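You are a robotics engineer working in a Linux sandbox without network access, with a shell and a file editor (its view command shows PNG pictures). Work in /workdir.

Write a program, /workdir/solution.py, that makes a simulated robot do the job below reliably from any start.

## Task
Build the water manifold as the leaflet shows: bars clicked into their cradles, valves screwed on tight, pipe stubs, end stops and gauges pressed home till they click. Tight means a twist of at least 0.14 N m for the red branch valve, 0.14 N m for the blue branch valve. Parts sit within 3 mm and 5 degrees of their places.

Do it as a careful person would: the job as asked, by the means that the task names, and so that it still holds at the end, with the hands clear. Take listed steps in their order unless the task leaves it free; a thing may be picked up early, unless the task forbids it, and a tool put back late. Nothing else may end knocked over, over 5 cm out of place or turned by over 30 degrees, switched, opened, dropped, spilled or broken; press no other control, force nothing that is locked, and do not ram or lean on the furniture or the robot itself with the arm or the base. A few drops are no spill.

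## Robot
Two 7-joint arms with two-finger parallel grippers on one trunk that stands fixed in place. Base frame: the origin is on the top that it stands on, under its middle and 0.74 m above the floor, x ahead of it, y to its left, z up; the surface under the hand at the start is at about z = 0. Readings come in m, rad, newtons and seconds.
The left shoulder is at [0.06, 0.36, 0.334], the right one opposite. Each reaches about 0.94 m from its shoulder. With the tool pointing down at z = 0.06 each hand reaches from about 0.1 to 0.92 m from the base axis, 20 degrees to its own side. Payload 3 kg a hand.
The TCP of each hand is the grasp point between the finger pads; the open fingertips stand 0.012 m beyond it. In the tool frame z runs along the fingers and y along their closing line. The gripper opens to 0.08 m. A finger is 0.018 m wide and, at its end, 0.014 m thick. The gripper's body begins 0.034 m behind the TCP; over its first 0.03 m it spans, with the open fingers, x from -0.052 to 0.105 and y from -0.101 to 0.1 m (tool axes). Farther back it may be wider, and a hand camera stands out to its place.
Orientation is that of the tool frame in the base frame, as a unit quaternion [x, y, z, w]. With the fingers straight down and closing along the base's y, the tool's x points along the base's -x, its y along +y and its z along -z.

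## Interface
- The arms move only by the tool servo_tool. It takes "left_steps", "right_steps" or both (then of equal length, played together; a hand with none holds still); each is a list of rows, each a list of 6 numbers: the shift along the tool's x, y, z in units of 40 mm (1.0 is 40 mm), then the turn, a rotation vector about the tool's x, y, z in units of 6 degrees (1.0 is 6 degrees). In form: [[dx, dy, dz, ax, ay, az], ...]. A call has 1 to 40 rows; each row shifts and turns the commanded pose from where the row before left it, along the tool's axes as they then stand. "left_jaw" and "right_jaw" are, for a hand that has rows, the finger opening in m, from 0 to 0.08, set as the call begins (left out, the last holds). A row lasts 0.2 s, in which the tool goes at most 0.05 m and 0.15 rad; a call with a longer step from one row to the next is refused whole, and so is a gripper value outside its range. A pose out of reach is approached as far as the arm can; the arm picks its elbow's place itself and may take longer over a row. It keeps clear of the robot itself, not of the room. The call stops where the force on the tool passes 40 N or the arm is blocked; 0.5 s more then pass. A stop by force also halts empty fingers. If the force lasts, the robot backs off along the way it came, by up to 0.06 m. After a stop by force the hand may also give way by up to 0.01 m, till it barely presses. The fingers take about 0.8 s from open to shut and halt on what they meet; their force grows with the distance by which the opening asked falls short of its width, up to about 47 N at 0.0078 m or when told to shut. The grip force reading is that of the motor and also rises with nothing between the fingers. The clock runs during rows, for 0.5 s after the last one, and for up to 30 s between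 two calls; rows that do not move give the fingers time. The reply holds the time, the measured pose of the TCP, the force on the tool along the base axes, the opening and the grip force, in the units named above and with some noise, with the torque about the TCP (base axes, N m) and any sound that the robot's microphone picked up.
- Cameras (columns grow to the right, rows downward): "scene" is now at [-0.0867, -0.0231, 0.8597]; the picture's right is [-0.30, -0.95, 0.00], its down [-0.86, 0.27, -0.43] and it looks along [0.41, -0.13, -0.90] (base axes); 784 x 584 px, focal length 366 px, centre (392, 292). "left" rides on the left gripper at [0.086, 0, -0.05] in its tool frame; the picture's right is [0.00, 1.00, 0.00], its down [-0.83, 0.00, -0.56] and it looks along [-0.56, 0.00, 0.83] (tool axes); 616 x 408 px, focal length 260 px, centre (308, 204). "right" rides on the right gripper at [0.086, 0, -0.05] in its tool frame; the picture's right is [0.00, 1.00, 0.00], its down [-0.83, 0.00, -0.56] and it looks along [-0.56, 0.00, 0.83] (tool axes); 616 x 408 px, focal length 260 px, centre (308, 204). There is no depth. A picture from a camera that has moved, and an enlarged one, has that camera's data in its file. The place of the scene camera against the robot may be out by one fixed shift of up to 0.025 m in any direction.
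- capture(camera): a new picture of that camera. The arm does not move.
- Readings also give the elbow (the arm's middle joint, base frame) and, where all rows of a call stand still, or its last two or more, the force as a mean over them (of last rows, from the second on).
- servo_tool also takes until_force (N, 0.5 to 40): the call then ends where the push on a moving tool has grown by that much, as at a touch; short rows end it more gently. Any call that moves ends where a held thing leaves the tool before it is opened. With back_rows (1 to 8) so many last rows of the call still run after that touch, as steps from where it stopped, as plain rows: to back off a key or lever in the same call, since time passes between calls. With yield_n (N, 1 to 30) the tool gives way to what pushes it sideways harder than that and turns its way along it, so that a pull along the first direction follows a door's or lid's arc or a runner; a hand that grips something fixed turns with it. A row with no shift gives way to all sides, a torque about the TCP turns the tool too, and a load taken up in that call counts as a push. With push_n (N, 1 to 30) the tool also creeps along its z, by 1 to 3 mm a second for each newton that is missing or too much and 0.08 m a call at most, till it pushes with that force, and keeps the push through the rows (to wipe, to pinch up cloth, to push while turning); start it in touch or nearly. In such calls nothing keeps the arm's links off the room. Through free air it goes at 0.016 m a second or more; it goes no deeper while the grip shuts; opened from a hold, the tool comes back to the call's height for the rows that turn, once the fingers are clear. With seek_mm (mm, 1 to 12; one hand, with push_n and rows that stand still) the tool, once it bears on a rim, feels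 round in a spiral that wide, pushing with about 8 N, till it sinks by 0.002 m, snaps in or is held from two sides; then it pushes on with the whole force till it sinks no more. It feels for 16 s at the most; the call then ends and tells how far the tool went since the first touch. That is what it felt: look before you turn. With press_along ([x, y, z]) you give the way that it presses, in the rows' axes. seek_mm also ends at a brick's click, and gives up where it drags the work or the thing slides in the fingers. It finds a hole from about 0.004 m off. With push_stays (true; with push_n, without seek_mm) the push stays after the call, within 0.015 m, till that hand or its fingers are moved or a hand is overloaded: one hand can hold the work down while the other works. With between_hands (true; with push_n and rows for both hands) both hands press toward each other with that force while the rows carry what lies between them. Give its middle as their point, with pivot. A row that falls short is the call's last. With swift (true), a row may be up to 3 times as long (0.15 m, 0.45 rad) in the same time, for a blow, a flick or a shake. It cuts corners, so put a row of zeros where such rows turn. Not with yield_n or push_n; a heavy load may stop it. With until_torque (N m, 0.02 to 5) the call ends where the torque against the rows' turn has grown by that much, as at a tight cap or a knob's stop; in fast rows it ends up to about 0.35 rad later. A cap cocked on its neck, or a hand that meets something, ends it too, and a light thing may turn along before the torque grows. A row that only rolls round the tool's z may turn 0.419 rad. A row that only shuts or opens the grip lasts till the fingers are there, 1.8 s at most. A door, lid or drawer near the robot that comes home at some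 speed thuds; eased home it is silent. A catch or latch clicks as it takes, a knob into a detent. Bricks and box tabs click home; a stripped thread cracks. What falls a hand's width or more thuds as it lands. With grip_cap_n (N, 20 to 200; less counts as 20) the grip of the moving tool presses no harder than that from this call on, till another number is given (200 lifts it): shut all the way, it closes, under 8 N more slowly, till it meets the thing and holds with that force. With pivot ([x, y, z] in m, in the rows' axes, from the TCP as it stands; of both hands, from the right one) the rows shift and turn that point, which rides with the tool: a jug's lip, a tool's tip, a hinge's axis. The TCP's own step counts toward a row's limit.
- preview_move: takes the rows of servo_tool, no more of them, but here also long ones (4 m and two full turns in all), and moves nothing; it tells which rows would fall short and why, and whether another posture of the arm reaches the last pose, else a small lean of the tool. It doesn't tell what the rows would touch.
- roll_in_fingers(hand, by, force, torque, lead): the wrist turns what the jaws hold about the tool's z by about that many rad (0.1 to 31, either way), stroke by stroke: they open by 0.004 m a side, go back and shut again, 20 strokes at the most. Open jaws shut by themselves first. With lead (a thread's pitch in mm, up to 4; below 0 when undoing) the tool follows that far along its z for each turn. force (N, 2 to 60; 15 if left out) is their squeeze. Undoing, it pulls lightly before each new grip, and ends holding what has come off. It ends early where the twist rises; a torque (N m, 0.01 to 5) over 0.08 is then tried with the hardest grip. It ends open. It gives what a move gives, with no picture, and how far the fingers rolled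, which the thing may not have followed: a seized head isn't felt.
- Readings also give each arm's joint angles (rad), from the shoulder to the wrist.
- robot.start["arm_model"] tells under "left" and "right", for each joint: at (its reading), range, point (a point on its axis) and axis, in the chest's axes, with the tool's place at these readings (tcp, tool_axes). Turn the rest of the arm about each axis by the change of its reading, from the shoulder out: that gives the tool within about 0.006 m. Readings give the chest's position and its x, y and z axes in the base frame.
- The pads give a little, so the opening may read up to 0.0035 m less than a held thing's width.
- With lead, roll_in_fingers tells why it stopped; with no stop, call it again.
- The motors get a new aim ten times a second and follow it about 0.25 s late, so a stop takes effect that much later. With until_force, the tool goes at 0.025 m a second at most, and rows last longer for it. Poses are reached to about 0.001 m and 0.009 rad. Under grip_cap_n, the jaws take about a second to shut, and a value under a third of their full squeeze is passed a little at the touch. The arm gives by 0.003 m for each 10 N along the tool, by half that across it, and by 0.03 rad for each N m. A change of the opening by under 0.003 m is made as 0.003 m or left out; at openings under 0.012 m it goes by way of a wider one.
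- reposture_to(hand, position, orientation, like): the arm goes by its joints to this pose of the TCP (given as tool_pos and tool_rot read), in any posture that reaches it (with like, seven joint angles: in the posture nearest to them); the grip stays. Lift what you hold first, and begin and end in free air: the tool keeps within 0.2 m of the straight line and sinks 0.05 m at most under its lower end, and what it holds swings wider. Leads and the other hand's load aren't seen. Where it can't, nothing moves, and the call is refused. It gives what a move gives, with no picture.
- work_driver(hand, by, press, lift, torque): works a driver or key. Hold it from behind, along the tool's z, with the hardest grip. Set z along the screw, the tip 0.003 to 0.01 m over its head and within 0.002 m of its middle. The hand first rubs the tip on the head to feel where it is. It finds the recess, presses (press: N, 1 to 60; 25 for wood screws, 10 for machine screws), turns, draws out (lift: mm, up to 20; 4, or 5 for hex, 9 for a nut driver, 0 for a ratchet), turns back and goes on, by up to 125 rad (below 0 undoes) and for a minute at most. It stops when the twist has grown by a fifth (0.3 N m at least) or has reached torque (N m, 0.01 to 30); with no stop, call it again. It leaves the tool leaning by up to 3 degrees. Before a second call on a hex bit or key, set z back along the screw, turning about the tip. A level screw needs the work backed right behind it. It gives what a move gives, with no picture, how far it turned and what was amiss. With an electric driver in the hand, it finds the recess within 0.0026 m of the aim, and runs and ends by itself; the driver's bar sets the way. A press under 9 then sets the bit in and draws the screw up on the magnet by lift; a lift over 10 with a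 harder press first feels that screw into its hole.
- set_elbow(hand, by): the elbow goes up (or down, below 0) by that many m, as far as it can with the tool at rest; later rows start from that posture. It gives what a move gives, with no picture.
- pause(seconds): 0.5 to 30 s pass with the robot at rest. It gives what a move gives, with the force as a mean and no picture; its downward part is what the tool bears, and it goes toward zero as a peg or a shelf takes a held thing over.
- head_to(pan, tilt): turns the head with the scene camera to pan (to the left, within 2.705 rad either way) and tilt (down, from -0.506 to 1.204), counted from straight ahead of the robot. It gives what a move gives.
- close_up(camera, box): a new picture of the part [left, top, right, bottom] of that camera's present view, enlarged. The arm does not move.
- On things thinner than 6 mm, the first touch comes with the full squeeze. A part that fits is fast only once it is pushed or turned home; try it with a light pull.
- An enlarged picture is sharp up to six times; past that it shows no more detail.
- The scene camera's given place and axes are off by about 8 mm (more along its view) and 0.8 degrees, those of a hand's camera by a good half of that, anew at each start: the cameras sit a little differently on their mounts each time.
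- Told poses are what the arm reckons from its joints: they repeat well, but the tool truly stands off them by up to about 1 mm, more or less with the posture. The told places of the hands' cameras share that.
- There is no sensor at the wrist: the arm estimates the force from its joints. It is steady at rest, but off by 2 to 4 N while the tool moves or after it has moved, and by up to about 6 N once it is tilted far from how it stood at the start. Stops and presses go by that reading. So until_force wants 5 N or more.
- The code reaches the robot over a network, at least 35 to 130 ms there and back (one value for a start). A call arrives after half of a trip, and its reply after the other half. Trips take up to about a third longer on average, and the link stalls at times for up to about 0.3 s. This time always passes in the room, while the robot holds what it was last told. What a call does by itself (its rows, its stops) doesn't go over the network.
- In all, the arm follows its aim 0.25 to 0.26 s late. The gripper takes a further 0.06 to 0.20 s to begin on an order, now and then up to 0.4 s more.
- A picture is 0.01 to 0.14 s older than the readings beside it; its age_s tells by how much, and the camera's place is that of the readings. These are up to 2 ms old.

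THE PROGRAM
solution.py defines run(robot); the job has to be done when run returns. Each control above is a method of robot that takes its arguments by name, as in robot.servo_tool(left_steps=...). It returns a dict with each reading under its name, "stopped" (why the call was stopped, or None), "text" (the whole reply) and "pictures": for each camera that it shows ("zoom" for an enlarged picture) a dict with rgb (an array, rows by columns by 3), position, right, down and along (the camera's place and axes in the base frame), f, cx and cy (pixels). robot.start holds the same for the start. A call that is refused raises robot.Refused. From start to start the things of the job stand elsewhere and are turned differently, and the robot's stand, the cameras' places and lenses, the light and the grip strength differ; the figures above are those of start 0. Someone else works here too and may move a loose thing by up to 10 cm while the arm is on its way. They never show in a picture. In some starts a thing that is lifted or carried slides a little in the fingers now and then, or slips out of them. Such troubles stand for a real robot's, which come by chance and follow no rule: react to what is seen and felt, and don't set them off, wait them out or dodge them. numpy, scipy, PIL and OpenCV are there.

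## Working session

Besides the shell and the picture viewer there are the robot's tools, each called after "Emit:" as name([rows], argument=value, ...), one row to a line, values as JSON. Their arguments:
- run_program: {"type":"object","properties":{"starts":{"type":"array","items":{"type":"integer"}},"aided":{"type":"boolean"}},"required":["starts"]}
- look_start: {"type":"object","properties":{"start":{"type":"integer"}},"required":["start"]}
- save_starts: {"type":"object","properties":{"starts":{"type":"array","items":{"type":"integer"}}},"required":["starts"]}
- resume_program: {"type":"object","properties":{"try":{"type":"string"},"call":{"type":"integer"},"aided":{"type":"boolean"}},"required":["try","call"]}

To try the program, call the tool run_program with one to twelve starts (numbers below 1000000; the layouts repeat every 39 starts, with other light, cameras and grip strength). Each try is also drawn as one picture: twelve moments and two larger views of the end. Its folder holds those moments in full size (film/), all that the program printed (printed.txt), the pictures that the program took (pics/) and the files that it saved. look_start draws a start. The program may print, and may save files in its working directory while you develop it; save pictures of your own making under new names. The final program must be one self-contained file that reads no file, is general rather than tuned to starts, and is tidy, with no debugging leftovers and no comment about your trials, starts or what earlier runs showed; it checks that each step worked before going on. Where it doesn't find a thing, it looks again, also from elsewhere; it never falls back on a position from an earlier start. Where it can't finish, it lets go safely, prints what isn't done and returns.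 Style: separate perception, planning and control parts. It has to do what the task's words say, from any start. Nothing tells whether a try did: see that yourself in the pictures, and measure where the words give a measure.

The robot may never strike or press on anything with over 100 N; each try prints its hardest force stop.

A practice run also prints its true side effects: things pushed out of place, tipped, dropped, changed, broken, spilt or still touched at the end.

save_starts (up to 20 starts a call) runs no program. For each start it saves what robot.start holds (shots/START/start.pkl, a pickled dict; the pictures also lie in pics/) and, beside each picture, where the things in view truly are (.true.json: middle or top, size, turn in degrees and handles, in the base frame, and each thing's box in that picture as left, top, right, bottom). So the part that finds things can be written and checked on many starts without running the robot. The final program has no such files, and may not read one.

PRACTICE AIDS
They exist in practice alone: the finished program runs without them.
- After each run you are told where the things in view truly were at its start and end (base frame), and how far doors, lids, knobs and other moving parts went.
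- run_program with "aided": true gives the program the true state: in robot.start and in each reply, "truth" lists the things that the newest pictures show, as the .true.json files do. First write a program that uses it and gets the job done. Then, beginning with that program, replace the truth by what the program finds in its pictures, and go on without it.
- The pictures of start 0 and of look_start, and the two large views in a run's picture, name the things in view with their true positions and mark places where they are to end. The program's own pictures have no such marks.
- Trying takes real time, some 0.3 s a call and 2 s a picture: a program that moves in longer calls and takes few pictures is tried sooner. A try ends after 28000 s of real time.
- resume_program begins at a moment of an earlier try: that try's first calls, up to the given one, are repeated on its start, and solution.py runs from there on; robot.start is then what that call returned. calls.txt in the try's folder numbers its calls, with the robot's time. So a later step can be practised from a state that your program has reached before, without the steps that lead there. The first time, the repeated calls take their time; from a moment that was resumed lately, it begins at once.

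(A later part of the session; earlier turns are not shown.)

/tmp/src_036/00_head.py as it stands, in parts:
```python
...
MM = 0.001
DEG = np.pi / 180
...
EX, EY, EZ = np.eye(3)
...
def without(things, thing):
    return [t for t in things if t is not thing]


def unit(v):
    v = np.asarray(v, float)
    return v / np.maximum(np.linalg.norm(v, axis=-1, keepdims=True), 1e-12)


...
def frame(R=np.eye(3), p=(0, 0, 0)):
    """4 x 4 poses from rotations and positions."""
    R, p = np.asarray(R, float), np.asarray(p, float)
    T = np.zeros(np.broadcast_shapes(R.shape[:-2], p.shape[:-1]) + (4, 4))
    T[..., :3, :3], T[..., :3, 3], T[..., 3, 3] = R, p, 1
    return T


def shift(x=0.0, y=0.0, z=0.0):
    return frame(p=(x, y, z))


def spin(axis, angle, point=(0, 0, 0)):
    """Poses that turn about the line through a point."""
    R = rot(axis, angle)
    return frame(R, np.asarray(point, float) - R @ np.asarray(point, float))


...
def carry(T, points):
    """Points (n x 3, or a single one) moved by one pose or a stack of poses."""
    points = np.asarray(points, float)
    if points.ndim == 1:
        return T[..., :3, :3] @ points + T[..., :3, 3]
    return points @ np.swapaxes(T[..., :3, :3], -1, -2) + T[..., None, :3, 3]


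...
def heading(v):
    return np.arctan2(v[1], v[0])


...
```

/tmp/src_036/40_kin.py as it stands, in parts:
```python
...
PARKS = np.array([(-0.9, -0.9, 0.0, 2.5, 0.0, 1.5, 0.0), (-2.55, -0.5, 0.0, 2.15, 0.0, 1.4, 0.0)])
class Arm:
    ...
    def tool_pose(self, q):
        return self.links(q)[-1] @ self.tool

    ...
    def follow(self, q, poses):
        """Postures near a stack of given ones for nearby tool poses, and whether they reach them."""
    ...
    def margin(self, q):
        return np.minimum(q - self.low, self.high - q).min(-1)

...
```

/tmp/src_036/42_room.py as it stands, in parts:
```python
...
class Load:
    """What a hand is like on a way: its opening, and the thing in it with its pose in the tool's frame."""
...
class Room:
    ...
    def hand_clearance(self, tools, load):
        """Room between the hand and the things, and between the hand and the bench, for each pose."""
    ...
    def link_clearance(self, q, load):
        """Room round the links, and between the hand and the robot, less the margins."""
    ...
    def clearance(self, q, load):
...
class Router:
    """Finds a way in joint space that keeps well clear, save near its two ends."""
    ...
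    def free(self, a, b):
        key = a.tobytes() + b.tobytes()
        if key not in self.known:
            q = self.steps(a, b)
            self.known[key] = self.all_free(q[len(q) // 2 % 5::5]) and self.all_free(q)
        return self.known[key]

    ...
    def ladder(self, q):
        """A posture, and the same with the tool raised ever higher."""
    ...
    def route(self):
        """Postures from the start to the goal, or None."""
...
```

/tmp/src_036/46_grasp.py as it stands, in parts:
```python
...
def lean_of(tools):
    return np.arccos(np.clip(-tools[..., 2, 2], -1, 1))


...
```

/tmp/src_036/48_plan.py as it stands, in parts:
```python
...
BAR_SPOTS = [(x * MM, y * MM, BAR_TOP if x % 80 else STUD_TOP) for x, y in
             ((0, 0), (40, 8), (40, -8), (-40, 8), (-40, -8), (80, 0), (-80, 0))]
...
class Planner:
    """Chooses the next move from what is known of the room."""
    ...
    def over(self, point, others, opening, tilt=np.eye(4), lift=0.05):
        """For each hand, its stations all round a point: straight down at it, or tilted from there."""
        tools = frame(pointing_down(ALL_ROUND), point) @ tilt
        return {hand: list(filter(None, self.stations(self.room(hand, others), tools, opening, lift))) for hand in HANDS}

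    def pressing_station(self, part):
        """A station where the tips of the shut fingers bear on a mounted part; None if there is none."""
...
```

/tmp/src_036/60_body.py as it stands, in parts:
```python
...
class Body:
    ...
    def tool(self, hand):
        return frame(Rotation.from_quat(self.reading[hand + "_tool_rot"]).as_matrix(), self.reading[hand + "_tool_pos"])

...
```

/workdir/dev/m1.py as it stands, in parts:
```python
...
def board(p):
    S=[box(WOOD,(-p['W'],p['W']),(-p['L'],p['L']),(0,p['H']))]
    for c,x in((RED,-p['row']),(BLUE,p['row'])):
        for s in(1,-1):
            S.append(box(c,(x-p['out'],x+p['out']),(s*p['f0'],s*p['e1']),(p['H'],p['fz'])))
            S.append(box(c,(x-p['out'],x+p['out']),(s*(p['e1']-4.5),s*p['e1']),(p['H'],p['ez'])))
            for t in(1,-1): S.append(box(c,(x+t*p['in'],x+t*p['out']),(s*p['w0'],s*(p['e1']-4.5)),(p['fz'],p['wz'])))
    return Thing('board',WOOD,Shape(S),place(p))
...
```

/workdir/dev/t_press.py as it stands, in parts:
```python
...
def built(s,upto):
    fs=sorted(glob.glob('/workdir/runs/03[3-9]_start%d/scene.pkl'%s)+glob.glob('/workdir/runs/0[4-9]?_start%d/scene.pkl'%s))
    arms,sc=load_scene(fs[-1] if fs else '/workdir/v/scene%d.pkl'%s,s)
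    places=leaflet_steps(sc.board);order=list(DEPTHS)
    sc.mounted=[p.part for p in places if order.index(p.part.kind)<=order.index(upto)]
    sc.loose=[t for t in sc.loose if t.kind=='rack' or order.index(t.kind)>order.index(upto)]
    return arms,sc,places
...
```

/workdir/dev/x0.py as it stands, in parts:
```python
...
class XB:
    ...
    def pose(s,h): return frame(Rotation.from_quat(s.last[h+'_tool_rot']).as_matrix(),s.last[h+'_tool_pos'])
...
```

```bash
cd /workdir && cat > /tmp/a.py <<'EOF'
import sys;sys.path.insert(0,'/workdir/dev')
from t_press import *
for s in (31,6):
    arms,sc,places=built(s,'gauge')
    P=Planner(arms,sc,lambda h:PARKS[0]);st=P.pressing_station(places[1].part)
    room=P.room(st.hand,sc.things);L=Load(0.0);R=Router(room,L,PARKS[0],st.posture)
    print(s,st.hand,st.posture,'ends',R.end_free,'ladder',len(R.ladder(st.posture)),'tool x',st.tool[:3,0])
    for name,d in (('up',EZ),('back',-st.tool[:3,2]),('mid',unit(EZ-st.tool[:3,2]))):
        q=st.posture
        for h in (0,0.02,0.04,0.08,0.12,0.18,0.25):
            T=shift(*h*d)@st.hover;q,ok=room.arm.follow(q[None],T[None]);q=q[0]
            print('  ',name,h,ok,'hand',room.hand_clearance(T[None],L)[0]*1e3,'link',room.link_clearance(q[None],L)*1e3,'margin',room.arm.margin(q[None]))
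EOF
timeout 550 python3 /tmp/a.py; cat src/40_kin.py
```

```text
31 right [-0.046 -1.126  1.691  2.866 -2.256 -0.322  0.815] ends [0.028 0.003] ladder 1 tool x [ 0.643 -0.     0.766]
   up 0 [ True] hand [5.201] link [8.805] margin [0.171]
   up 0.02 [ True] hand [6.444] link [4.406] margin [0.162]
   up 0.04 [ True] hand [2.67] link [-1.637] margin [0.158]
   up 0.08 [ True] hand [2.556] link [-6.33] margin [0.075]
   up 0.12 [ True] hand [9.234] link [-13.88] margin [0.]
   up 0.18 [False] hand [30.] link [-24.335] margin [0.]
   up 0.25 [False] hand [30.] link [16.967] margin [0.]
   back 0 [ True] hand [5.201] link [8.805] margin [0.171]
   back 0.02 [ True] hand [2.736] link [-0.796] margin [0.154]
   back 0.04 [ True] hand [-0.677] link [-12.802] margin [0.061]
   back 0.08 [False] hand [-3.335] link [-33.593] margin [0.]
   back 0.12 [False] hand [-3.335] link [-35.859] margin [0.]
   back 0.18 [False] hand [-0.268] link [-36.973] margin [0.]
   back 0.25 [False] hand [16.111] link [-33.518] margin [0.]
   mid 0 [ True] hand [5.201] link [8.805] margin [0.171]
   mid 0.02 [ True] hand [5.733] link [5.433] margin [0.165]
   mid 0.04 [ True] hand [3.317] link [-1.43] margin [0.099]
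   mid 0.08 [False] hand [-1.188] link [-19.984] margin [0.]
   mid 0.12 [False] hand [2.06] link [-34.789] margin [0.]
   mid 0.18 [False] hand [16.111] link [-34.376] margin [0.]
   mid 0.25 [False] hand [16.111] link [-28.195] margin [0.]
6 left [ 0.318  1.195  1.304  2.091 -1.973  1.794 -0.767] ends [0.028 0.007] ladder 1 tool x [ 0.643 -0.     0.766]
   up 0 [ True] hand [8.909] link [13.659] margin [0.533]
   up 0.02 [ True] hand [9.146] link [5.85] margin [0.555]
   up 0.04 [ True] hand [5.555] link [-2.312] margin [0.576]
   up 0.08 [ True] hand [13.549] link [-13.877] margin [0.615]
   up 0.12 [ True] hand [30.] link [-3.075] margin [0.651]
   up 0.18 [ True] hand [30.] link [-5.551] margin [0.7]
   up 0.25 [ True] hand [30.] link [-23.341] margin [0.754]
   back 0 [ True] hand [8.909] link [13.659] margin [0.533]
   back 0.02 [ True] hand [5.893] link [3.4] margin [0.543]
   back 0.04 [ True] hand [-1.081] link [-14.401] margin [0.552]
   back 0.08 [ True] hand [-13.492] link [-30.294] margin [0.57]
   back 0.12 [ True] hand [-19.689] link [-36.294] margin [0.587]
   back 0.18 [ True] hand [-10.597] link [-52.592] margin [0.613]
   back 0.25 [ True] hand [20.751] link [-61.372] margin [0.647]
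   mid 0 [ True] hand [8.909] link [13.659] margin [0.533]
   mid 0.02 [ True] hand [8.619] link [5.274] margin [0.55]
   mid 0.04 [ True] hand [5.345] link [-12.852] margin [0.568]
   mid 0.08 [ True] hand [-3.956] link [-21.2] margin [0.6]
   mid 0.12 [ True] hand [2.842] link [-33.973] margin [0.631]
   mid 0.18 [ True] hand [24.181] link [-41.302] margin [0.677]
   mid 0.25 [ True] hand [30.] link [-50.007] margin [0.733]


# ======================================================================================
# Planning: the arms
# ======================================================================================

def angle_about(axis, u, v):
    """The turn about the axis that brings u to v."""
    dot = (u * v).sum(-1) - (u @ axis) * (v @ axis)
    return np.arctan2(np.cross(u, v) @ axis, dot)


def two_turns(a, b, u, v, side):
    """Angles with rot(a) rot(b) u = v for crossing axes, and whether they exist."""
    c = a @ b
    alpha = (c * (u @ b) - v @ a) / (c * c - 1)
    beta = (c * (v @ a) - u @ b) / (c * c - 1)
    rest = ((u * u).sum(-1) - alpha ** 2 - beta ** 2 - 2 * alpha * beta * c) / (1 - c * c)
    gamma = side * np.sqrt(np.maximum(rest, 0))
    z = alpha[..., None] * a + beta[..., None] * b + gamma[..., None] * np.cross(a, b)
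    return angle_about(a, z, v), angle_about(b, u, z), rest > 0


# Balls that cover the right arm standing straight up: link, place from the shoulder, radius (mm).
# The left arm is its mirror image.
ARM_BALLS = np.array([
    (0, 0, -75, 0, 60), (0, 0, -30, 0, 60), (0, 0, -30, -60, 58), (0, 0, 0, -120, 58),
    (1, 0, 30, 0, 60), (1, 0, 75, 0, 60), (1, 0, 30, 60, 58), (1, 0, 0, 120, 58), (1, 0, 0, 170, 58),
    (2, 0, 0, 220, 60), (2, 35, 25, 272, 60), (2, 82, 60, 316, 56), (2, 82, 20, 316, 56),
    (3, 82, -20, 316, 56), (3, 82, -60, 316, 56), (3, 35, -25, 360, 60), (3, 0, 0, 385, 62), (3, 0, 0, 430, 60),
    (4, 0, 0, 475, 60), (4, 0, 45, 520, 52), (4, 0, 80, 570, 40), (4, 0, 90, 615, 40), (4, 0, 90, 655, 42),
    (4, 0, 85, 700, 54), (4, 0, 45, 700, 54),
    (5, 0, -8, 700, 56), (5, 45, 0, 705, 56), (5, 88, 0, 735, 52), (5, 88, 0, 690, 50)])
# Balls in the tool's frame: the last link, then the hand, which only the other arm takes for balls.
WRIST_BALLS = np.array([(0, 0, -160, 48), (0, 0, -130, 48), (0, -68, -126, 27), (0, 72, -118, 14)])
HAND_BALLS = np.array([(0, y, -70, 50) for y in (-70, 0, 70)] + [(85, 0, -70, 32), (0, 35, -10, 32), (0, -35, -10, 32)])
UPRIGHT = np.array([0, 0, 0, 0, 0, np.pi, 0])
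# Postures that are out of the other arm's way; in each, the shoulder bulges to another side.
PARKS = np.array([(-0.9, -0.9, 0.0, 2.5, 0.0, 1.5, 0.0), (-2.55, -0.5, 0.0, 2.15, 0.0, 1.4, 0.0)])


class Arm:
    """Kinematics of one arm, from the model that the robot gives."""

    def __init__(self, start, hand):
        model = start["arm_model"][hand]
        chest = frame(np.array(start["chest axes"]).T, start["chest position"])
        self.hand, self.side = hand, 1 if hand == "left" else -1
        self.rest = np.array(model["at"])
        self.low, self.high = np.array(model["range"]).T
        self.points = carry(chest, model["point"])
        self.axes = unit(np.array(model["axis"]) @ chest[:3, :3].T)
        axes = Rotation.from_matrix(np.array(model["tool_axes"]).T).as_matrix()
        self.tool = chest @ frame(axes, model["tcp"])
        self.shoulder = self.points[0]
        self.foot = self.shoulder * (1, 1, 0)
        upright, on_tool = self.links(UPRIGHT), np.concatenate([WRIST_BALLS, HAND_BALLS]) * MM
        mirror = (1, -self.side, 1)
        self.ball_links = np.r_[ARM_BALLS[:, 0], np.full(len(on_tool), 6)]
        self.ball_radii = np.r_[ARM_BALLS[:, 4] * MM, on_tool[:, 3]]
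        places = self.shoulder + ARM_BALLS[:, 1:4] * mirror * MM
        self.ball_places = np.r_[[carry(inverse(upright[link]), p) for link, p in zip(ARM_BALLS[:, 0], places)],
                                 carry(self.tool, on_tool[:, :3] * mirror)]

    def links(self, q):
        """How each of the seven links stands moved from the model's posture."""
        q = np.asarray(q, float)
        T, out = np.eye(4), []
        for i in range(7):
            T = T @ spin(self.axes[i], q[..., i] - self.rest[i], self.points[i])
            out.append(T)
        return out

    def tool_pose(self, q):
        return self.links(q)[-1] @ self.tool

    def balls(self, q):
        """Middles and radii of the balls that cover the arm."""
        middles = [carry(T, self.ball_places[self.ball_links == k]) for k, T in enumerate(self.links(q))]
        middles = np.concatenate(middles, -2)
        return np.concatenate([middles, np.broadcast_to(self.ball_radii[:, None], middles[..., :1].shape)], -1)

    def follow(self, q, poses):
        """Postures near a stack of given ones for nearby tool poses, and whether they reach them."""
        for _ in range(4):
            links = self.links(q)
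            tool = links[-1] @ self.tool
            miss = np.c_[poses[:, :3, 3] - tool[:, :3, 3],
                         0.3 * rotvec(poses[:, :3, :3] @ np.swapaxes(tool[:, :3, :3], 1, 2))]
            axes = np.stack([T[:, :3, :3] @ a for T, a in zip(links, self.axes)], 1)
            points = np.stack([carry(T, p) for T, p in zip(links, self.points)], 1)
            Jt = np.concatenate([np.cross(axes, tool[:, None, :3, 3] - points), 0.3 * axes], -1)
            free = np.clip(np.minimum(q - self.low, self.high - q) / 0.15, 0.02, 1)[..., None] * Jt
            step = (free @ np.linalg.solve(np.swapaxes(Jt, 1, 2) @ free + 1e-5 * np.eye(6), miss[..., None]))[..., 0]
            q = np.clip(q + step.clip(-0.3, 0.3), self.low, self.high)
        return q, np.linalg.norm(miss, axis=1) < 0.5 * MM

    def postures(self, poses, last_joint=None):
        """All postures for a stack of tool poses, the last joint sampled: (pose index, q)."""
        a, p = self.axes, self.points
        shoulder, wrist = p[0], p[4]
        if last_joint is None:
            last_joint = np.linspace(self.low[6] + 0.05, self.high[6] - 0.05, 48)
        t7 = np.broadcast_to(last_joint - self.rest[6], (len(poses), np.shape(last_joint)[-1]))
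        G = (poses @ inverse(self.tool))[:, None] @ spin(a[6], -t7, p[6])
        index = np.repeat(np.arange(len(poses)), t7.shape[1])
        G, t7 = G.reshape(-1, 4, 4), t7.ravel()
        u, v = wrist - p[3], shoulder - p[3]
        ru, rv = np.linalg.norm(np.cross(u, a[3])), np.linalg.norm(np.cross(v, a[3]))
        span = ((carry(G, wrist) - shoulder) ** 2).sum(-1) - ((u - v) @ a[3]) ** 2
        cosine = (ru ** 2 + rv ** 2 - span) / (2 * ru * rv)
        t4 = angle_about(a[3], u, v) - np.arccos(np.clip(cosine, -1, 1))
        t4 = self.within_range(t4, 3)
        keep = (np.abs(cosine) < 1) & (t4 + self.rest[3] < self.high[3])
        index, G, t4, t7 = index[keep], G[keep], t4[keep], t7[keep]
        seen_from_forearm = carry(spin(a[3], -t4, p[3]), shoulder) - wrist
        seen_from_hand = carry(inverse(G), shoulder) - wrist
        found = []
        for wrist_side in (1, -1):
            t5, t6, real = two_turns(a[4], a[5], seen_from_hand, seen_from_forearm, wrist_side)
            R = G[:, :3, :3] @ rot(a[5], -t6) @ rot(a[4], -t5) @ rot(a[3], -t4)
            for shoulder_side in (1, -1):
                t1, t2, _ = two_turns(a[0], a[1], a[2], R @ a[2], shoulder_side)
                t3 = angle_about(a[2], a[3], rot(a[1], -t2) @ rot(a[0], -t1) @ R @ a[3])
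                t = self.within_range(np.stack([t1, t2, t3, t4, t5, t6, t7], -1), slice(None))
                ok = real & (t + self.rest < self.high).all(-1)
                found.append((index[ok], t[ok] + self.rest))
        return np.concatenate([f[0] for f in found]), np.concatenate([f[1] for f in found])

    def within_range(self, turn, joint):
        floor = self.low[joint] - self.rest[joint]
        return (turn - floor) % (2 * np.pi) + floor

    def margin(self, q):
        return np.minimum(q - self.low, self.high - q).min(-1)

    def strain(self, q):
        """How awkward postures are: near joint ends, stretched, or with the elbow swung round."""
        room = np.minimum(q - self.low, self.high - q)
        near_ends = (np.maximum(1 - room / (0.4, 0.3, 0.4, 0.2, 0.4, 0.3, 0.5), 0) ** 2).sum(-1)
        stretched = np.maximum(1 - q[..., 3], 0) ** 2
        return 3 * near_ends + 8 * stretched + 0.35 * q[..., 2] ** 2 + 0.25 * q[..., 4] ** 2
```

```bash
cd /workdir && cat > /tmp/a.py <<'EOF'
import sys;sys.path.insert(0,'/workdir/dev')
from t_press import *
stage=sys.argv[1].replace('_',' ')
for s in map(int,sys.argv[2:]):
    arms,sc,places=built(s,stage)
    P=Planner(arms,sc,lambda h:PARKS[0]);part=places[1].part;c=[]
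    t0=time.time()
    for spot,lean in itertools.product(BAR_SPOTS[1:5],np.array([40,50,58,66,74])*DEG):
        on_tips = spin(EY, lean) @ shift(9 * MM * (lean > 0), 0, -12 * MM)
        for l in P.over(carry(part.pose, spot), without(sc.things, part), 0.0, on_tips,lift=0.03).values(): c+=[(st,spot) for st in l]
    c.sort(key=lambda x:x[0].cost)
    print(s,sc.board.pose[:2,3],len(c),'%.0fs'%(time.time()-t0))
    for st,spot in c[:8]:
        t0=time.time();R=Router(P.room(st.hand,sc.things),Load(0.0),PARKS[0],st.posture);r=R.route()
        print('   %s %s lean %d yaw %d cost %.1f ladder %d route %s %.0fs'%(st.hand,np.array(spot)*1e3,round(lean_of(st.tool)/DEG),round(heading(st.tool[:3,2])/DEG),st.cost,len(R.ladder(st.posture)),r and len(r),time.time()-t0),flush=True)
EOF
(timeout 560 python3 /tmp/a.py gauge 31 6 > /tmp/o1 &  timeout 560 python3 /tmp/a.py gauge 25 0 1 > /tmp/o2; wait); cat /tmp/o1 /tmp/o2
```

```text
31 [ 0.265 -0.2  ] 3 4s
   right [40.  8. 28.] lean 50 yaw 0 cost 7.0 ladder 2 route None 9s
   right [40.  8. 28.] lean 58 yaw 0 cost 9.9 ladder 1 route None 18s
   right [40.  8. 28.] lean 40 yaw 0 cost 10.1 ladder 1 route None 9s
6 [ 0.315 -0.15 ] 19 4s
   right [40.  8. 28.] lean 74 yaw 0 cost 3.7 ladder 1 route None 12s
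   left [-40.   8.  28.] lean 50 yaw 0 cost 4.2 ladder 1 route None 11s
   left [-40.   8.  28.] lean 58 yaw 0 cost 4.3 ladder 1 route None 11s
   right [40.  8. 28.] lean 66 yaw 0 cost 4.4 ladder 2 route None 10s
   left [40.  8. 28.] lean 50 yaw 0 cost 5.3 ladder 2 route None 8s
   right [40.  8. 28.] lean 50 yaw 0 cost 5.5 ladder 2 route None 10s
   left [-40.   8.  28.] lean 66 yaw -15 cost 5.7 ladder 2 route None 9s
   left [40.  8. 28.] lean 58 yaw 0 cost 5.7 ladder 2 route None 8s
25 [ 0.315 -0.25 ] 4 4s
   left [40.  8. 28.] lean 50 yaw 0 cost 6.3 ladder 1 route None 9s
   left [40. -8. 28.] lean 74 yaw 0 cost 8.5 ladder 2 route None 9s
   right [40. -8. 28.] lean 74 yaw 0 cost 9.3 ladder 2 route None 9s
   left [40.  8. 28.] lean 40 yaw 0 cost 10.1 ladder 1 route None 10s
0 [ 0.315 -0.15 ] 19 3s
   right [40.  8. 28.] lean 74 yaw 0 cost 3.8 ladder 1 route None 13s
   left [-40.   8.  28.] lean 50 yaw 0 cost 4.2 ladder 1 route None 12s
   left [-40.   8.  28.] lean 58 yaw 0 cost 4.2 ladder 1 route None 13s
   right [40.  8. 28.] lean 66 yaw 0 cost 4.4 ladder 2 route None 10s
   left [40.  8. 28.] lean 50 yaw 0 cost 5.3 ladder 2 route None 10s
   right [40.  8. 28.] lean 50 yaw 0 cost 5.5 ladder 1 route None 11s
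   left [40.  8. 28.] lean 58 yaw 0 cost 5.7 ladder 2 route None 10s
   right [-40.   8.  28.] lean 66 yaw 0 cost 5.9 ladder 2 route None 9s
1 [ 0.315 -0.25 ] 3 3s
   left [40.  8. 28.] lean 50 yaw 0 cost 6.2 ladder 1 route None 10s
   left [40. -8. 28.] lean 74 yaw 0 cost 8.5 ladder 2 route None 10s
   right [40. -8. 28.] lean 74 yaw 0 cost 9.3 ladder 2 route None 9s
```

```bash
cd /workdir && cat > /tmp/a.py <<'EOF'
import sys;sys.path.insert(0,'/workdir/dev')
from t_press import *
stage=sys.argv[1].replace('_',' ')
def escape(R,q,n=10,w=60):
    rnd=np.random.default_rng(0);arm=R.arm;path=[q]
    for k in range(n):
        tool=arm.tool_pose(path[-1])
        steps=rnd.normal(0,(0.015,0.015,0.012,0.08,0.08,0.08),(w,6))+(0,0,0.02,0,0,0)
        tools=frame(Rotation.from_rotvec(steps[:,3:]).as_matrix()@tool[:3,:3],tool[:3,3]+steps[:,:3])
        qs,ok=arm.follow(path[-1]+rnd.normal(0,0.05,(w,7)),tools)
        score=np.minimum(R.room.clearance(qs,R.load),0.024)+0.3*steps[:,2]-1e3*~ok
        for j in np.argsort(-score)[:8]:
            if R.free(path[-1],qs[j]): path.append(qs[j]);break
    return path
for s in map(int,sys.argv[2:]):
    arms,sc,places=built(s,stage)
    P=Planner(arms,sc,lambda h:PARKS[0]);part=places[1].part;c=[]
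    t0=time.time()
    for spot,lean in itertools.product(BAR_SPOTS[1:5],np.array([40,50,58,66,74])*DEG):
        on_tips = spin(EY, lean) @ shift(9 * MM * (lean > 0), 0, -12 * MM)
        for l in P.over(carry(part.pose, spot), without(sc.things, part), 0.0, on_tips,lift=0.03).values(): c+=[(st,spot) for st in l]
    c.sort(key=lambda x:x[0].cost)
    print(s,sc.board.pose[:2,3],len(c),'%.0fs'%(time.time()-t0))
    for st,spot in c[:4]:
        t0=time.time();R=Router(P.room(st.hand,sc.things),Load(0.0),PARKS[0],st.posture);p=escape(R,st.posture)
        print('   %s %s lean %d yaw %d cost %.1f  %.0fs'%(st.hand,np.array(spot)*1e3,round(lean_of(st.tool)/DEG),round(heading(st.tool[:3,2])/DEG),st.cost,time.time()-t0),flush=True)
        for q in p:
            T=R.arm.tool_pose(q);print('        ',(T[:3,3]*1e3).round(),'lean',round(lean_of(T)/DEG),round(heading(T[:3,2])/DEG),'hand',(R.room.hand_clearance(T[None],R.load)[0]*1e3).round(1),'link',(R.room.link_clearance(q[None],R.load)*1e3).round(1))
        r=Router(R.room,R.load,PARKS[0],p[-1]).route();print('      route',r and len(r))
EOF
(timeout 560 python3 /tmp/a.py gauge 31 6 > /tmp/o1 &  timeout 560 python3 /tmp/a.py gauge 25 > /tmp/o2; wait); cat /tmp/o1 /tmp/o2
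```

```text
31 [ 0.265 -0.2  ] 3 4s
   right [40.  8. 28.] lean 50 yaw 0 cost 7.0  1s
         [ 207. -160.   93.] lean 50 0 hand [4.1] link [8.9]
         [ 199. -164.  134.] lean 50 -7 hand [7.3] link [8.8]
         [ 192. -159.  148.] lean 46 -7 hand [11.4] link [12.3]
         [ 187. -153.  130.] lean 44 -9 hand [15.2] link [10.6]
         [ 185. -132.  158.] lean 39 -1 hand [6.4] link [17.9]
         [ 179. -118.  170.] lean 37 3 hand [9.3] link [13.7]
         [ 173. -108.  176.] lean 35 7 hand [15.4] link [11.]
         [ 174. -115.  182.] lean 40 9 hand [12.6] link [14.1]
      route None
   right [40.  8. 28.] lean 58 yaw 0 cost 9.9  1s
         [ 205. -160.   92.] lean 58 0 hand [4.1] link [2.9]
         [ 206. -162.  120.] lean 60 2 hand [2.2] link [3.2]
         [ 215. -161.  142.] lean 56 4 hand [3.5] link [3.8]
         [ 217. -158.  145.] lean 62 3 hand [5.5] link [4.6]
      route None
   right [40.  8. 28.] lean 40 yaw 0 cost 10.1  1s
         [ 209. -160.   93.] lean 40 0 hand [4.3] link [3.]
         [ 201. -164.  135.] lean 40 -7 hand [3.9] link [8.8]
         [ 190. -152.  144.] lean 41 -6 hand [12.2] link [18.5]
         [ 186. -126.  144.] lean 38 2 hand [7.7] link [21.9]
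         [ 176. -113.  168.] lean 36 6 hand [15.4] link [18.]
         [163. -89. 189.] lean 36 15 hand [22.4] link [13.8]
         [179. -71. 199.] lean 33 30 hand [18.7] link [21.7]
         [193. -63. 234.] lean 37 40 hand [30.] link [29.6]
         [186. -30. 270.] lean 42 40 hand [30.] link [34.6]
         [208. -24. 309.] lean 44 43 hand [30.] link [27.8]
         [223. -29. 340.] lean 46 53 hand [30.] link [28.5]
      route 2
6 [ 0.315 -0.15 ] 19 3s
   right [40.  8. 28.] lean 74 yaw 0 cost 3.7  1s
         [ 250. -110.   90.] lean 74 0 hand [12.8] link [6.4]
         [ 236. -102.  106.] lean 80 4 hand [10.] link [7.7]
         [ 238. -110.  103.] lean 90 8 hand [12.5] link [13.]
         [ 225. -108.  118.] lean 92 8 hand [19.5] link [14.5]
         [ 254. -112.  135.] lean 95 5 hand [9.9] link [11.8]
         [ 234. -117.  148.] lean 99 5 hand [12.] link [9.7]
         [ 243. -118.  163.] lean 105 6 hand [10.] link [12.5]
         [ 225. -123.  175.] lean 111 8 hand [13.4] link [16.2]
         [ 216. -118.  196.] lean 117 10 hand [20.] link [17.3]
      route None
   left [-40.   8.  28.] lean 50 yaw 0 cost 4.2  1s
         [ 256. -190.   93.] lean 50 0 hand [10.2] link [20.3]
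         [ 253. -187.  121.] lean 49 1 hand [8.7] link [9.7]
      route None
   left [-40.   8.  28.] lean 58 yaw 0 cost 4.3  1s
         [ 254. -190.   92.] lean 58 0 hand [9.6] link [10.3]
         [ 250. -189.  102.] lean 58 -8 hand [10.2] link [12.6]
         [ 246. -186.  130.] lean 57 -8 hand [8.5] link [11.3]
         [ 229. -184.  135.] lean 54 -16 hand [11.1] link [14.8]
         [ 222. -176.  161.] lean 51 -18 hand [12.9] link [15.8]
         [ 215. -177.  164.] lean 51 -19 hand [16.2] link [13.5]
         [ 220. -163.  176.] lean 46 -17 hand [19.1] link [16.3]
      route None
   right [40.  8. 28.] lean 66 yaw 0 cost 4.4  1s
         [ 252. -110.   91.] lean 66 0 hand [7.1] link [6.9]
         [ 233. -101.  118.] lean 70 10 hand [12.8] link [12.6]
         [214. -77. 151.] lean 72 12 hand [22.2] link [12.9]
         [222. -72. 165.] lean 74 13 hand [15.2] link [13.7]
         [212. -71. 176.] lean 85 15 hand [19.2] link [14.5]
         [222. -89. 166.] lean 86 10 hand [14.9] link [15.5]
      route None
25 [ 0.315 -0.25 ] 4 4s
   left [40.  8. 28.] lean 50 yaw 0 cost 6.3  1s
         [ 256. -210.   93.] lean 50 0 hand [4.1] link [8.6]
         [ 265. -212.   95.] lean 59 2 hand [4.6] link [8.]
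         [ 264. -205.  114.] lean 64 2 hand [7.6] link [14.5]
         [ 268. -202.  145.] lean 69 0 hand [4.3] link [7.1]
         [ 257. -210.  151.] lean 68 5 hand [4.6] link [3.8]
         [ 266. -208.  160.] lean 69 0 hand [4.9] link [6.5]
      route None
   left [40. -8. 28.] lean 74 yaw 0 cost 8.5  1s
         [ 266. -210.   90.] lean 74 0 hand [5.4] link [2.6]
         [ 268. -212.  118.] lean 76 2 hand [5.8] link [6.1]
         [ 271. -211.  152.] lean 77 1 hand [5.8] link [7.5]
         [ 272. -213.  156.] lean 75 -3 hand [4.9] link [9.]
         [ 265. -212.  154.] lean 65 0 hand [7.3] link [9.5]
      route None
   right [40. -8. 28.] lean 74 yaw 0 cost 9.3  1s
         [ 266. -210.   90.] lean 74 0 hand [5.4] link [21.8]
         [ 268. -212.  118.] lean 76 2 hand [5.8] link [16.6]
         [ 271. -211.  152.] lean 77 1 hand [5.8] link [13.2]
      route None
   left [40.  8. 28.] lean 40 yaw 0 cost 10.1  1s
         [ 258. -210.   93.] lean 40 0 hand [4.2] link [0.2]
         [ 254. -209.  103.] lean 40 -10 hand [1.4] link [0.5]
         [ 260. -204.  143.] lean 53 -5 hand [2.3] link [-0.7]
         [ 261. -211.  149.] lean 58 -1 hand [1.3] link [3.3]
         [ 262. -208.  153.] lean 64 -2 hand [1.4] link [6.]
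      route None
```

```bash
cd /workdir && for d in runs/03[3-6]_start*; do awk -v d=$d '/PLAN|SCREW|PRESS_HOME/{last=$0} /heard.*pop/{print d, "|", substr(last,1,90), "|", substr($0,1,150)}' $d/log.txt; done | sed 's/runs\///' | cut -c1-260
```

```text
033_start1 | 1658.5 #746 PLAN red bar 4s right mount red bar [200.7, 101.4, 20.0] w 28.0 lean [0.0, 0.0 | 1727.2 #795     servo None heard pop pos [268.6, -248.9, 39.8] F [-3.2, 0.6, -4.5] w 0.0281
033_start13 | 1749.8 #806 PLAN red bar 3s right mount red bar [152.1, 87.8, 20.0] w 28.0 lean [0.0, 0.0] | 1805.0 #846     servo None heard pop pos [268.8, -249.6, 38.1] F [-1.6, 0.1, -5.0] w 0.0281
033_start13 | 1749.8 #806 PLAN red bar 3s right mount red bar [152.1, 87.8, 20.0] w 28.0 lean [0.0, 0.0] | 1808.0 #848     servo None heard pop pos [268.8, -249.3, 40.4] F [-0.6, -1.1, -6.3] w 0.0281
033_start13 | 1749.8 #806 PLAN red bar 3s right mount red bar [152.1, 87.8, 20.0] w 28.0 lean [0.0, 0.0] | 1812.5 #851     servo None heard pop pos [268.6, -249.4, 38.2] F [0.1, -0.9, -0.5] w 0.041
033_start21 |  169.1 #127 PLAN red bar 3s left mount red bar [173.7, 588.7, 20.0] w 28.0 lean [0.0, 0.0] |  240.1 #178     servo None heard pop pos [268.6, 249.9, 39.0] F [1.3, 1.6, -3.6] w 0.028
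033_start21 |  395.8 #277 SCREW blue valve [362.7, 169.6, 48.0] |  409.2 #291     servo None heard pop pos [362.5, 170.4, 110.2] F [1.4, 0.8, -0.6] w 0.0237
033_start6 | 2128.6 #1161 PLAN red valve 1s right mount red valve [182.1, 133.8, 29.1] w 24.5 lean [0.0 | 2161.4 #1187     servo row 3 (right hand): it sank and bears again, or is held from two sides heard pop pos [266.8, -69.3, 110.8] F [1.0, -1.1, 0.2] w
034_start21 |  181.2 #136 PLAN red bar 3s left mount red bar [173.5, 588.9, 20.0] w 28.0 lean [0.0, 0.0] |  244.8 #181     servo None heard pop pos [268.6, 249.9, 39.8] F [-0.5, -0.3, 0.7] w 0.041
034_start21 |  401.5 #281 SCREW blue valve [362.5, 169.5, 48.0] |  612.1 #447     servo None heard pop pos [360.0, 170.3, 110.4] F [4.8, -7.7, 0.7] w 0.0234
034_start21 |  718.4 #516 SCREW blue valve [362.5, 249.5, 48.0] |  939.4 #689     servo None heard pop pos [363.3, 247.4, 111.6] F [-5.3, 12.2, -0.6] w 0.0235
034_start23 |  255.0 #201 PLAN red bar 2s right mount red bar [159.7, 166.9, 20.0] w 28.0 lean [0.0, 0.0 |  304.9 #241     servo None heard pop pos [267.9, -129.6, 37.8] F [-0.1, -2.5, -1.9] w 0.0279
034_start23 |  255.0 #201 PLAN red bar 2s right mount red bar [159.7, 166.9, 20.0] w 28.0 lean [0.0, 0.0 |  307.6 #243     servo None heard pop pos [267.7, -129.9, 37.3] F [0.1, 0.6, -3.4] w 0.0279
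034_start23 |  255.0 #201 PLAN red bar 2s right mount red bar [159.7, 166.9, 20.0] w 28.0 lean [0.0, 0.0 |  311.6 #246     servo None heard pop pos [267.6, -129.6, 37.8] F [0.0, -1.0, -0.6] w 0.0409
034_start23 |  400.9 #307 SCREW red valve [267.6, -229.4, 48.0] |  611.5 #481     servo None heard pop pos [269.1, -228.0, 112.2] F [-1.2, -10.9, 2.6] w 0.0244
034_start23 |  616.1 #483 PRESS_HOME red bar 1 2 |  672.9 #529     servo None heard pop pos [269.0, -228.5, 112.0] F [-2.3, -10.7, 0.1] w 0.0244
034_start23 |  678.2 #531 PRESS_HOME red bar 1 2 |  730.4 #572     servo None heard pop pos [269.1, -228.7, 112.0] F [-1.9, -11.2, 2.4] w 0.0244
034_start23 |  890.7 #677 SCREW red valve [267.7, -149.4, 48.0] | 1091.1 #838     servo None heard pop pos [268.9, -147.8, 112.0] F [-0.3, -12.9, -1.0] w 0.0244
034_start23 | 1240.6 #937 SCREW red valve [267.7, -69.4, 48.0] | 1418.4 #1087     servo None heard pop pos [270.0, -67.0, 110.9] F [-4.8, -11.7, 2.7] w 0.0237
034_start25 |  526.0 #377 SCREW blue valve [362.1, -330.1, 48.0] |  756.1 #557     servo None heard pop pos [363.1, -328.7, 112.1] F [-1.2, -13.7, 2.3] w 0.0244
034_start25 |  760.9 #559 PRESS_HOME blue bar 1 2 |  823.7 #608     servo None heard pop pos [362.7, -328.5, 112.2] F [-1.7, -12.7, 1.6] w 0.0244
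034_start25 |  828.7 #610 PRESS_HOME blue bar 1 2 |  893.7 #660     servo None heard pop pos [362.9, -328.2, 112.8] F [-0.8, -11.4, 2.4] w 0.0244
034_start25 | 1092.5 #795 SCREW blue valve [362.1, -250.1, 48.0] | 1298.1 #954     servo None heard pop pos [361.2, -247.9, 112.3] F [3.2, -10.3, -0.4] w 0.0244
034_start25 | 1478.5 #1065 SCREW blue valve [362.0, -170.1, 48.0] | 1666.4 #1217     servo None heard pop pos [361.4, -171.5, 111.6] F [1.9, 11.7, 1.6] w 0.0234
034_start27 |  708.3 #537 SCREW red valve [267.8, -249.8, 48.0] |  900.9 #691     servo None heard pop pos [268.2, -248.3, 111.8] F [-1.2, -11.1, 1.7] w 0.0244
034_start27 | 1065.0 #794 SCREW red valve [267.8, -169.8, 48.0] | 1248.8 #944     servo None heard pop pos [269.5, -167.0, 110.9] F [-2.3, -12.4, -1.2] w 0.0237
034_start28 |  879.8 #669 SCREW red valve [267.8, -249.5, 48.0] | 1088.7 #842     servo None heard pop pos [268.1, -247.6, 112.4] F [0.6, -10.6, -0.3] w 0.0243
034_start29 |  810.4 #586 SCREW red valve [268.3, -249.6, 48.0] | 1014.6 #742     servo None heard pop pos [269.1, -248.2, 111.9] F [-1.3, -10.4, 3.1] w 0.0243
034_start29 | 1143.7 #823 SCREW red valve [268.2, -169.6, 48.0] | 1345.5 #979     servo None heard pop pos [270.6, -167.1, 111.4] F [-2.9, -11.8, 0.2] w 0.0235
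034_start34 |  403.2 #297 SCREW red valve [268.0, 170.3, 48.0] |  586.1 #444     servo None heard pop pos [272.7, 168.1, 111.1] F [-12.5, 6.2, 1.9] w 0.0235
034_start34 |  591.2 #446 PRESS_HOME red bar 1 2 |  651.5 #495     servo None heard pop pos [272.3, 168.1, 111.1] F [-10.5, 7.1, 3.0] w 0.0235
034_start34 |  656.4 #497 PRESS_HOME red bar 1 2 |  718.5 #546     servo None heard pop pos [272.3, 168.1, 111.6] F [-10.9, 7.0, 3.8] w 0.0235
034_start34 |  950.6 #688 SCREW red valve [268.0, 250.3, 48.0] | 1158.6 #853     servo None heard pop pos [270.3, 248.8, 111.4] F [-7.6, 7.6, 1.7] w 0.0236
034_start35 |  910.5 #622 SCREW red valve [268.3, -249.2, 48.0] | 1120.6 #776     servo None heard pop pos [269.1, -247.4, 112.4] F [-2.3, -15.6, -1.0] w 0.0244
034_start35 | 1443.1 #962 SCREW red valve [268.3, -169.2, 48.0] | 1656.7 #1118     servo None heard pop pos [271.0, -165.8, 112.1] F [-4.1, -18.4, -0.6] w 0.0237
034_start7 |  482.2 #339 SCREW red valve [267.9, -328.7, 48.0] |  710.1 #520     servo None heard pop pos [271.0, -329.1, 111.7] F [-8.3, -8.6, 2.4] w 0.0232
034_start7 |  714.9 #522 PRESS_HOME red bar 1 2 |  779.7 #572     servo None heard pop pos [270.2, -328.4, 111.7] F [-8.3, -5.6, 1.6] w 0.023
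034_start7 |  784.9 #574 PRESS_HOME red bar 1 2 |  856.6 #629     servo None heard pop pos [270.6, -328.6, 111.8] F [-6.9, -10.1, 2.1] w 0.023
034_start7 | 1013.6 #738 SCREW red valve [268.0, -248.7, 48.0] | 1228.0 #909     servo None heard pop pos [269.1, -248.3, 111.8] F [-0.6, -9.3, 2.3] w 0.0243
034_start7 | 1354.6 #993 SCREW red valve [268.0, -168.7, 48.0] | 1540.3 #1144     servo None heard pop pos [270.5, -166.6, 112.0] F [-5.9, -10.8, 0.9] w 0.0236
035_start16 |  263.9 #179 PLAN blue bar 2s right mount blue bar [174.3, -675.1, 20.0] w 28.0 lean [0.0,  |  313.6 #217     servo None heard pop pos [312.0, -179.5, 38.5] F [-0.1, 0.1, 0.4] w 0.0411
035_start16 | 1048.6 #721 SCREW blue valve [312.7, -119.7, 48.0] | 1086.1 #753     servo None heard pop pos [311.0, -119.4, 110.9] F [-1.2, -3.8, 1.9] w 0.0229
035_start16 | 1459.8 #997 PLAN red valve 1s left mount red valve [514.2, 345.5, 29.1] w 24.5 lean [15.0, | 1486.6 #1014     repos None heard pop pos [222.7, -283.2, 156.8] F [6.8, -2.4, 15.6] w 0.0247
035_start21 |  216.2 #157 PLAN red bar 3s left mount red bar [173.3, 588.8, 20.0] w 28.0 lean [0.0, 0.0] |  277.2 #200     servo None heard pop pos [268.1, 249.6, 39.4] F [-0.4, 0.5, 0.7] w 0.028
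035_start26 |  881.3 #645 PLAN blue valve 1s right mount blue valve [216.5, -768.9, 29.1] w 24.5 lean [0 |  915.7 #672     servo None heard pop pos [311.7, -120.4, 111.4] F [-0.1, 1.4, -0.4] w 0.0246
035_start26 | 1059.9 #789 PLAN red valve 3s left mount red valve [208.3, -12.8, 29.1] w 24.5 lean [15.0, | 1111.2 #825     servo  row 3 (left hand): it sank and bears again, or is held from two sides heard pop pos [218.0, -280.1, 109.8] F [-0.7, 0.8, 0.5] w
035_start30 |  492.1 #344 PLAN blue valve 1s left mount blue valve [492.0, 360.9, 29.1] w 24.5 lean [0.0 |  534.9 #376     servo  row 3 (left hand): it sank and bears again, or is held from two sides heard pop pos [312.0, -280.4, 110.7] F [1.6, -0.7, 0.2] w
035_start30 | 1305.7 #966 PLAN red valve 1s left mount red valve [492.6, 359.7, 29.1] w 24.5 lean [15.0, | 1331.6 #982     repos None heard pop pos [221.3, -283.5, 161.5] F [4.9, -0.1, 24.1] w 0.023
035_start31 |  533.0 #342 PLAN red bar 5s right mount red bar [92.1, 31.3, 20.0] w 28.0 lean [0.0, 0.0]  |  612.1 #391     servo None heard pop pos [218.3, -159.4, 39.1] F [-0.4, -1.7, -1.1] w 0.041
035_start31 | 1561.6 #1063 PLAN red valve 1s left mount red valve [512.1, 361.6, 29.1] w 24.5 lean [15.0 | 1596.7 #1089     servo e tool passed its limit at 46 N (the readings are from after the stop) heard pop pos [218.6, -285.0, 134.3] F [0.4, 0.2, -0.5] 
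035_start37 |  958.1 #671 PLAN blue valve 1s right mount blue valve [183.0, -805.1, 29.1] w 24.5 lean [0 |  996.0 #700     servo None heard pop pos [360.3, -170.1, 111.3] F [2.3, 1.3, -1.5] w 0.0247
035_start37 | 1045.3 #733 SCREW blue valve [362.4, -169.9, 48.0] | 1051.7 #735     repos None heard pop pos [362.3, -169.9, 199.6] F [0.5, -0.8, 0.1] w 0.0359
035_start38 |  209.8 #164 PLAN red bar 4s right mount red bar [176.6, 186.3, 20.0] w 28.0 lean [0.0, 0.0 |  262.3 #204     servo None heard pop pos [268.1, -128.9, 37.7] F [-0.7, 0.1, 1.2] w 0.041
035_start38 |  897.0 #665 SCREW blue valve [362.0, -69.8, 48.0] |  910.9 #680     servo None heard pop pos [362.2, -69.6, 112.8] F [-0.4, -3.0, -3.5] w 0.023
035_start38 | 1100.8 #829 PLAN red valve 5s right carry red valve [196.3, -68.2, 14.0] w 24.5 lean [44.0 | 1111.7 #831     repos None heard pop pos [371.9, -190.2, 302.6] F [1.0, 2.3, -1.7] w 0.0378
036_start16 |  324.6 #224 PLAN red bar 4s right mount red bar [151.0, 78.4, 20.0] w 28.0 lean [0.0, 0.0] |  389.3 #269     servo None heard pop pos [218.1, -199.5, 39.1] F [-1.3, -1.7, -5.8] w 0.0281
036_start16 |  324.6 #224 PLAN red bar 4s right mount red bar [151.0, 78.4, 20.0] w 28.0 lean [0.0, 0.0] |  392.6 #271     servo None heard pop pos [218.3, -199.5, 39.4] F [0.2, 0.3, -0.4] w 0.0411
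036_start25 | 2529.4 #1843 PLAN gauge 2s left mount gauge [285.5, -18.4, 20.0] w 42.0 lean [0.0, 0.0] to | 2567.5 #1874     servo None heard pop pos [364.8, -333.4, 201.9] F [-4.6, 7.0, 7.1] w 0.0421
036_start31 | 2508.2 #1761 PLAN end stop 1s right mount end stop [401.6, -563.8, 12.5] w 24.8 lean [45.0 | 2605.7 #1829     servo None heard pop pos [220.0, -278.7, 156.3] F [4.1, -2.8, 1.9] w 0.0237
036_start34 |  404.2 #298 SCREW blue valve [362.6, 170.4, 48.0] |  500.2 #376     servo None heard pop pos [362.0, 168.1, 113.6] F [-3.0, 2.3, 4.5] w 0.0241
```

```bash
cd /workdir && cat dev/t_hold.py; python3 dev/t_hold.py 036 'stub|stop|gauge' | grep -i "seek\|NOT" | cut -c1-330
```

```text
import sys,re,glob
for d in sorted(glob.glob('/workdir/runs/%s_start*'%sys.argv[1])):
    cur=None;rows=[]
    for l in open(d+'/log.txt'):
        m=re.match(r'\s*[\d.]+ #(\d+) (.*)',l)
        if not m: continue
        s=m[2].strip()
        if s.startswith('PLAN'):
            k=re.search(r'mount (.*?) \[.*lean \[([\d.]+), ([\d.]+)\]',s);cur=None
            if k: cur=dict(n=m[1],kind=k[1],lean=(k[2],k[3]),ev=[]);rows.append(cur)
        elif cur is not None:
            if s.startswith('hold'):
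                v=eval('['+s[10:].replace('] [','],[')+']')
                if max(map(abs,v[1]))>2.5 or max(map(abs,v[0]))>1.5: cur['ev'].append('H%s%s%s'%(s[5:9],v[0],v[1]))
            elif s.startswith('SEEK'): cur['ev'].append('S'+s[9:])
            elif s.startswith('NOT SEATED'): cur['ev'].append('NS'+s.split()[3])
            elif s.startswith('on:') and float(s.split()[2])>3 and 'valve' not in cur['kind']: cur['ev'].append('ON'+s.split()[2])
            elif 'heard pop' in s: cur['ev'].append('POP')
            elif s.startswith('SETBACK'): cur['ev'].append('SB '+s[8:60])
            elif s.startswith('PRESS_HOME') and 'bar' not in cur['kind']: cur['ev'].append('PH')
    for r in rows:
        if r['ev'] and re.search(sys.argv[2],r['kind']): print(d.split('start')[1],r['n'],r['kind'],*r['lean'],' '.join(r['ev']).replace(', ',' ')[:210])
```

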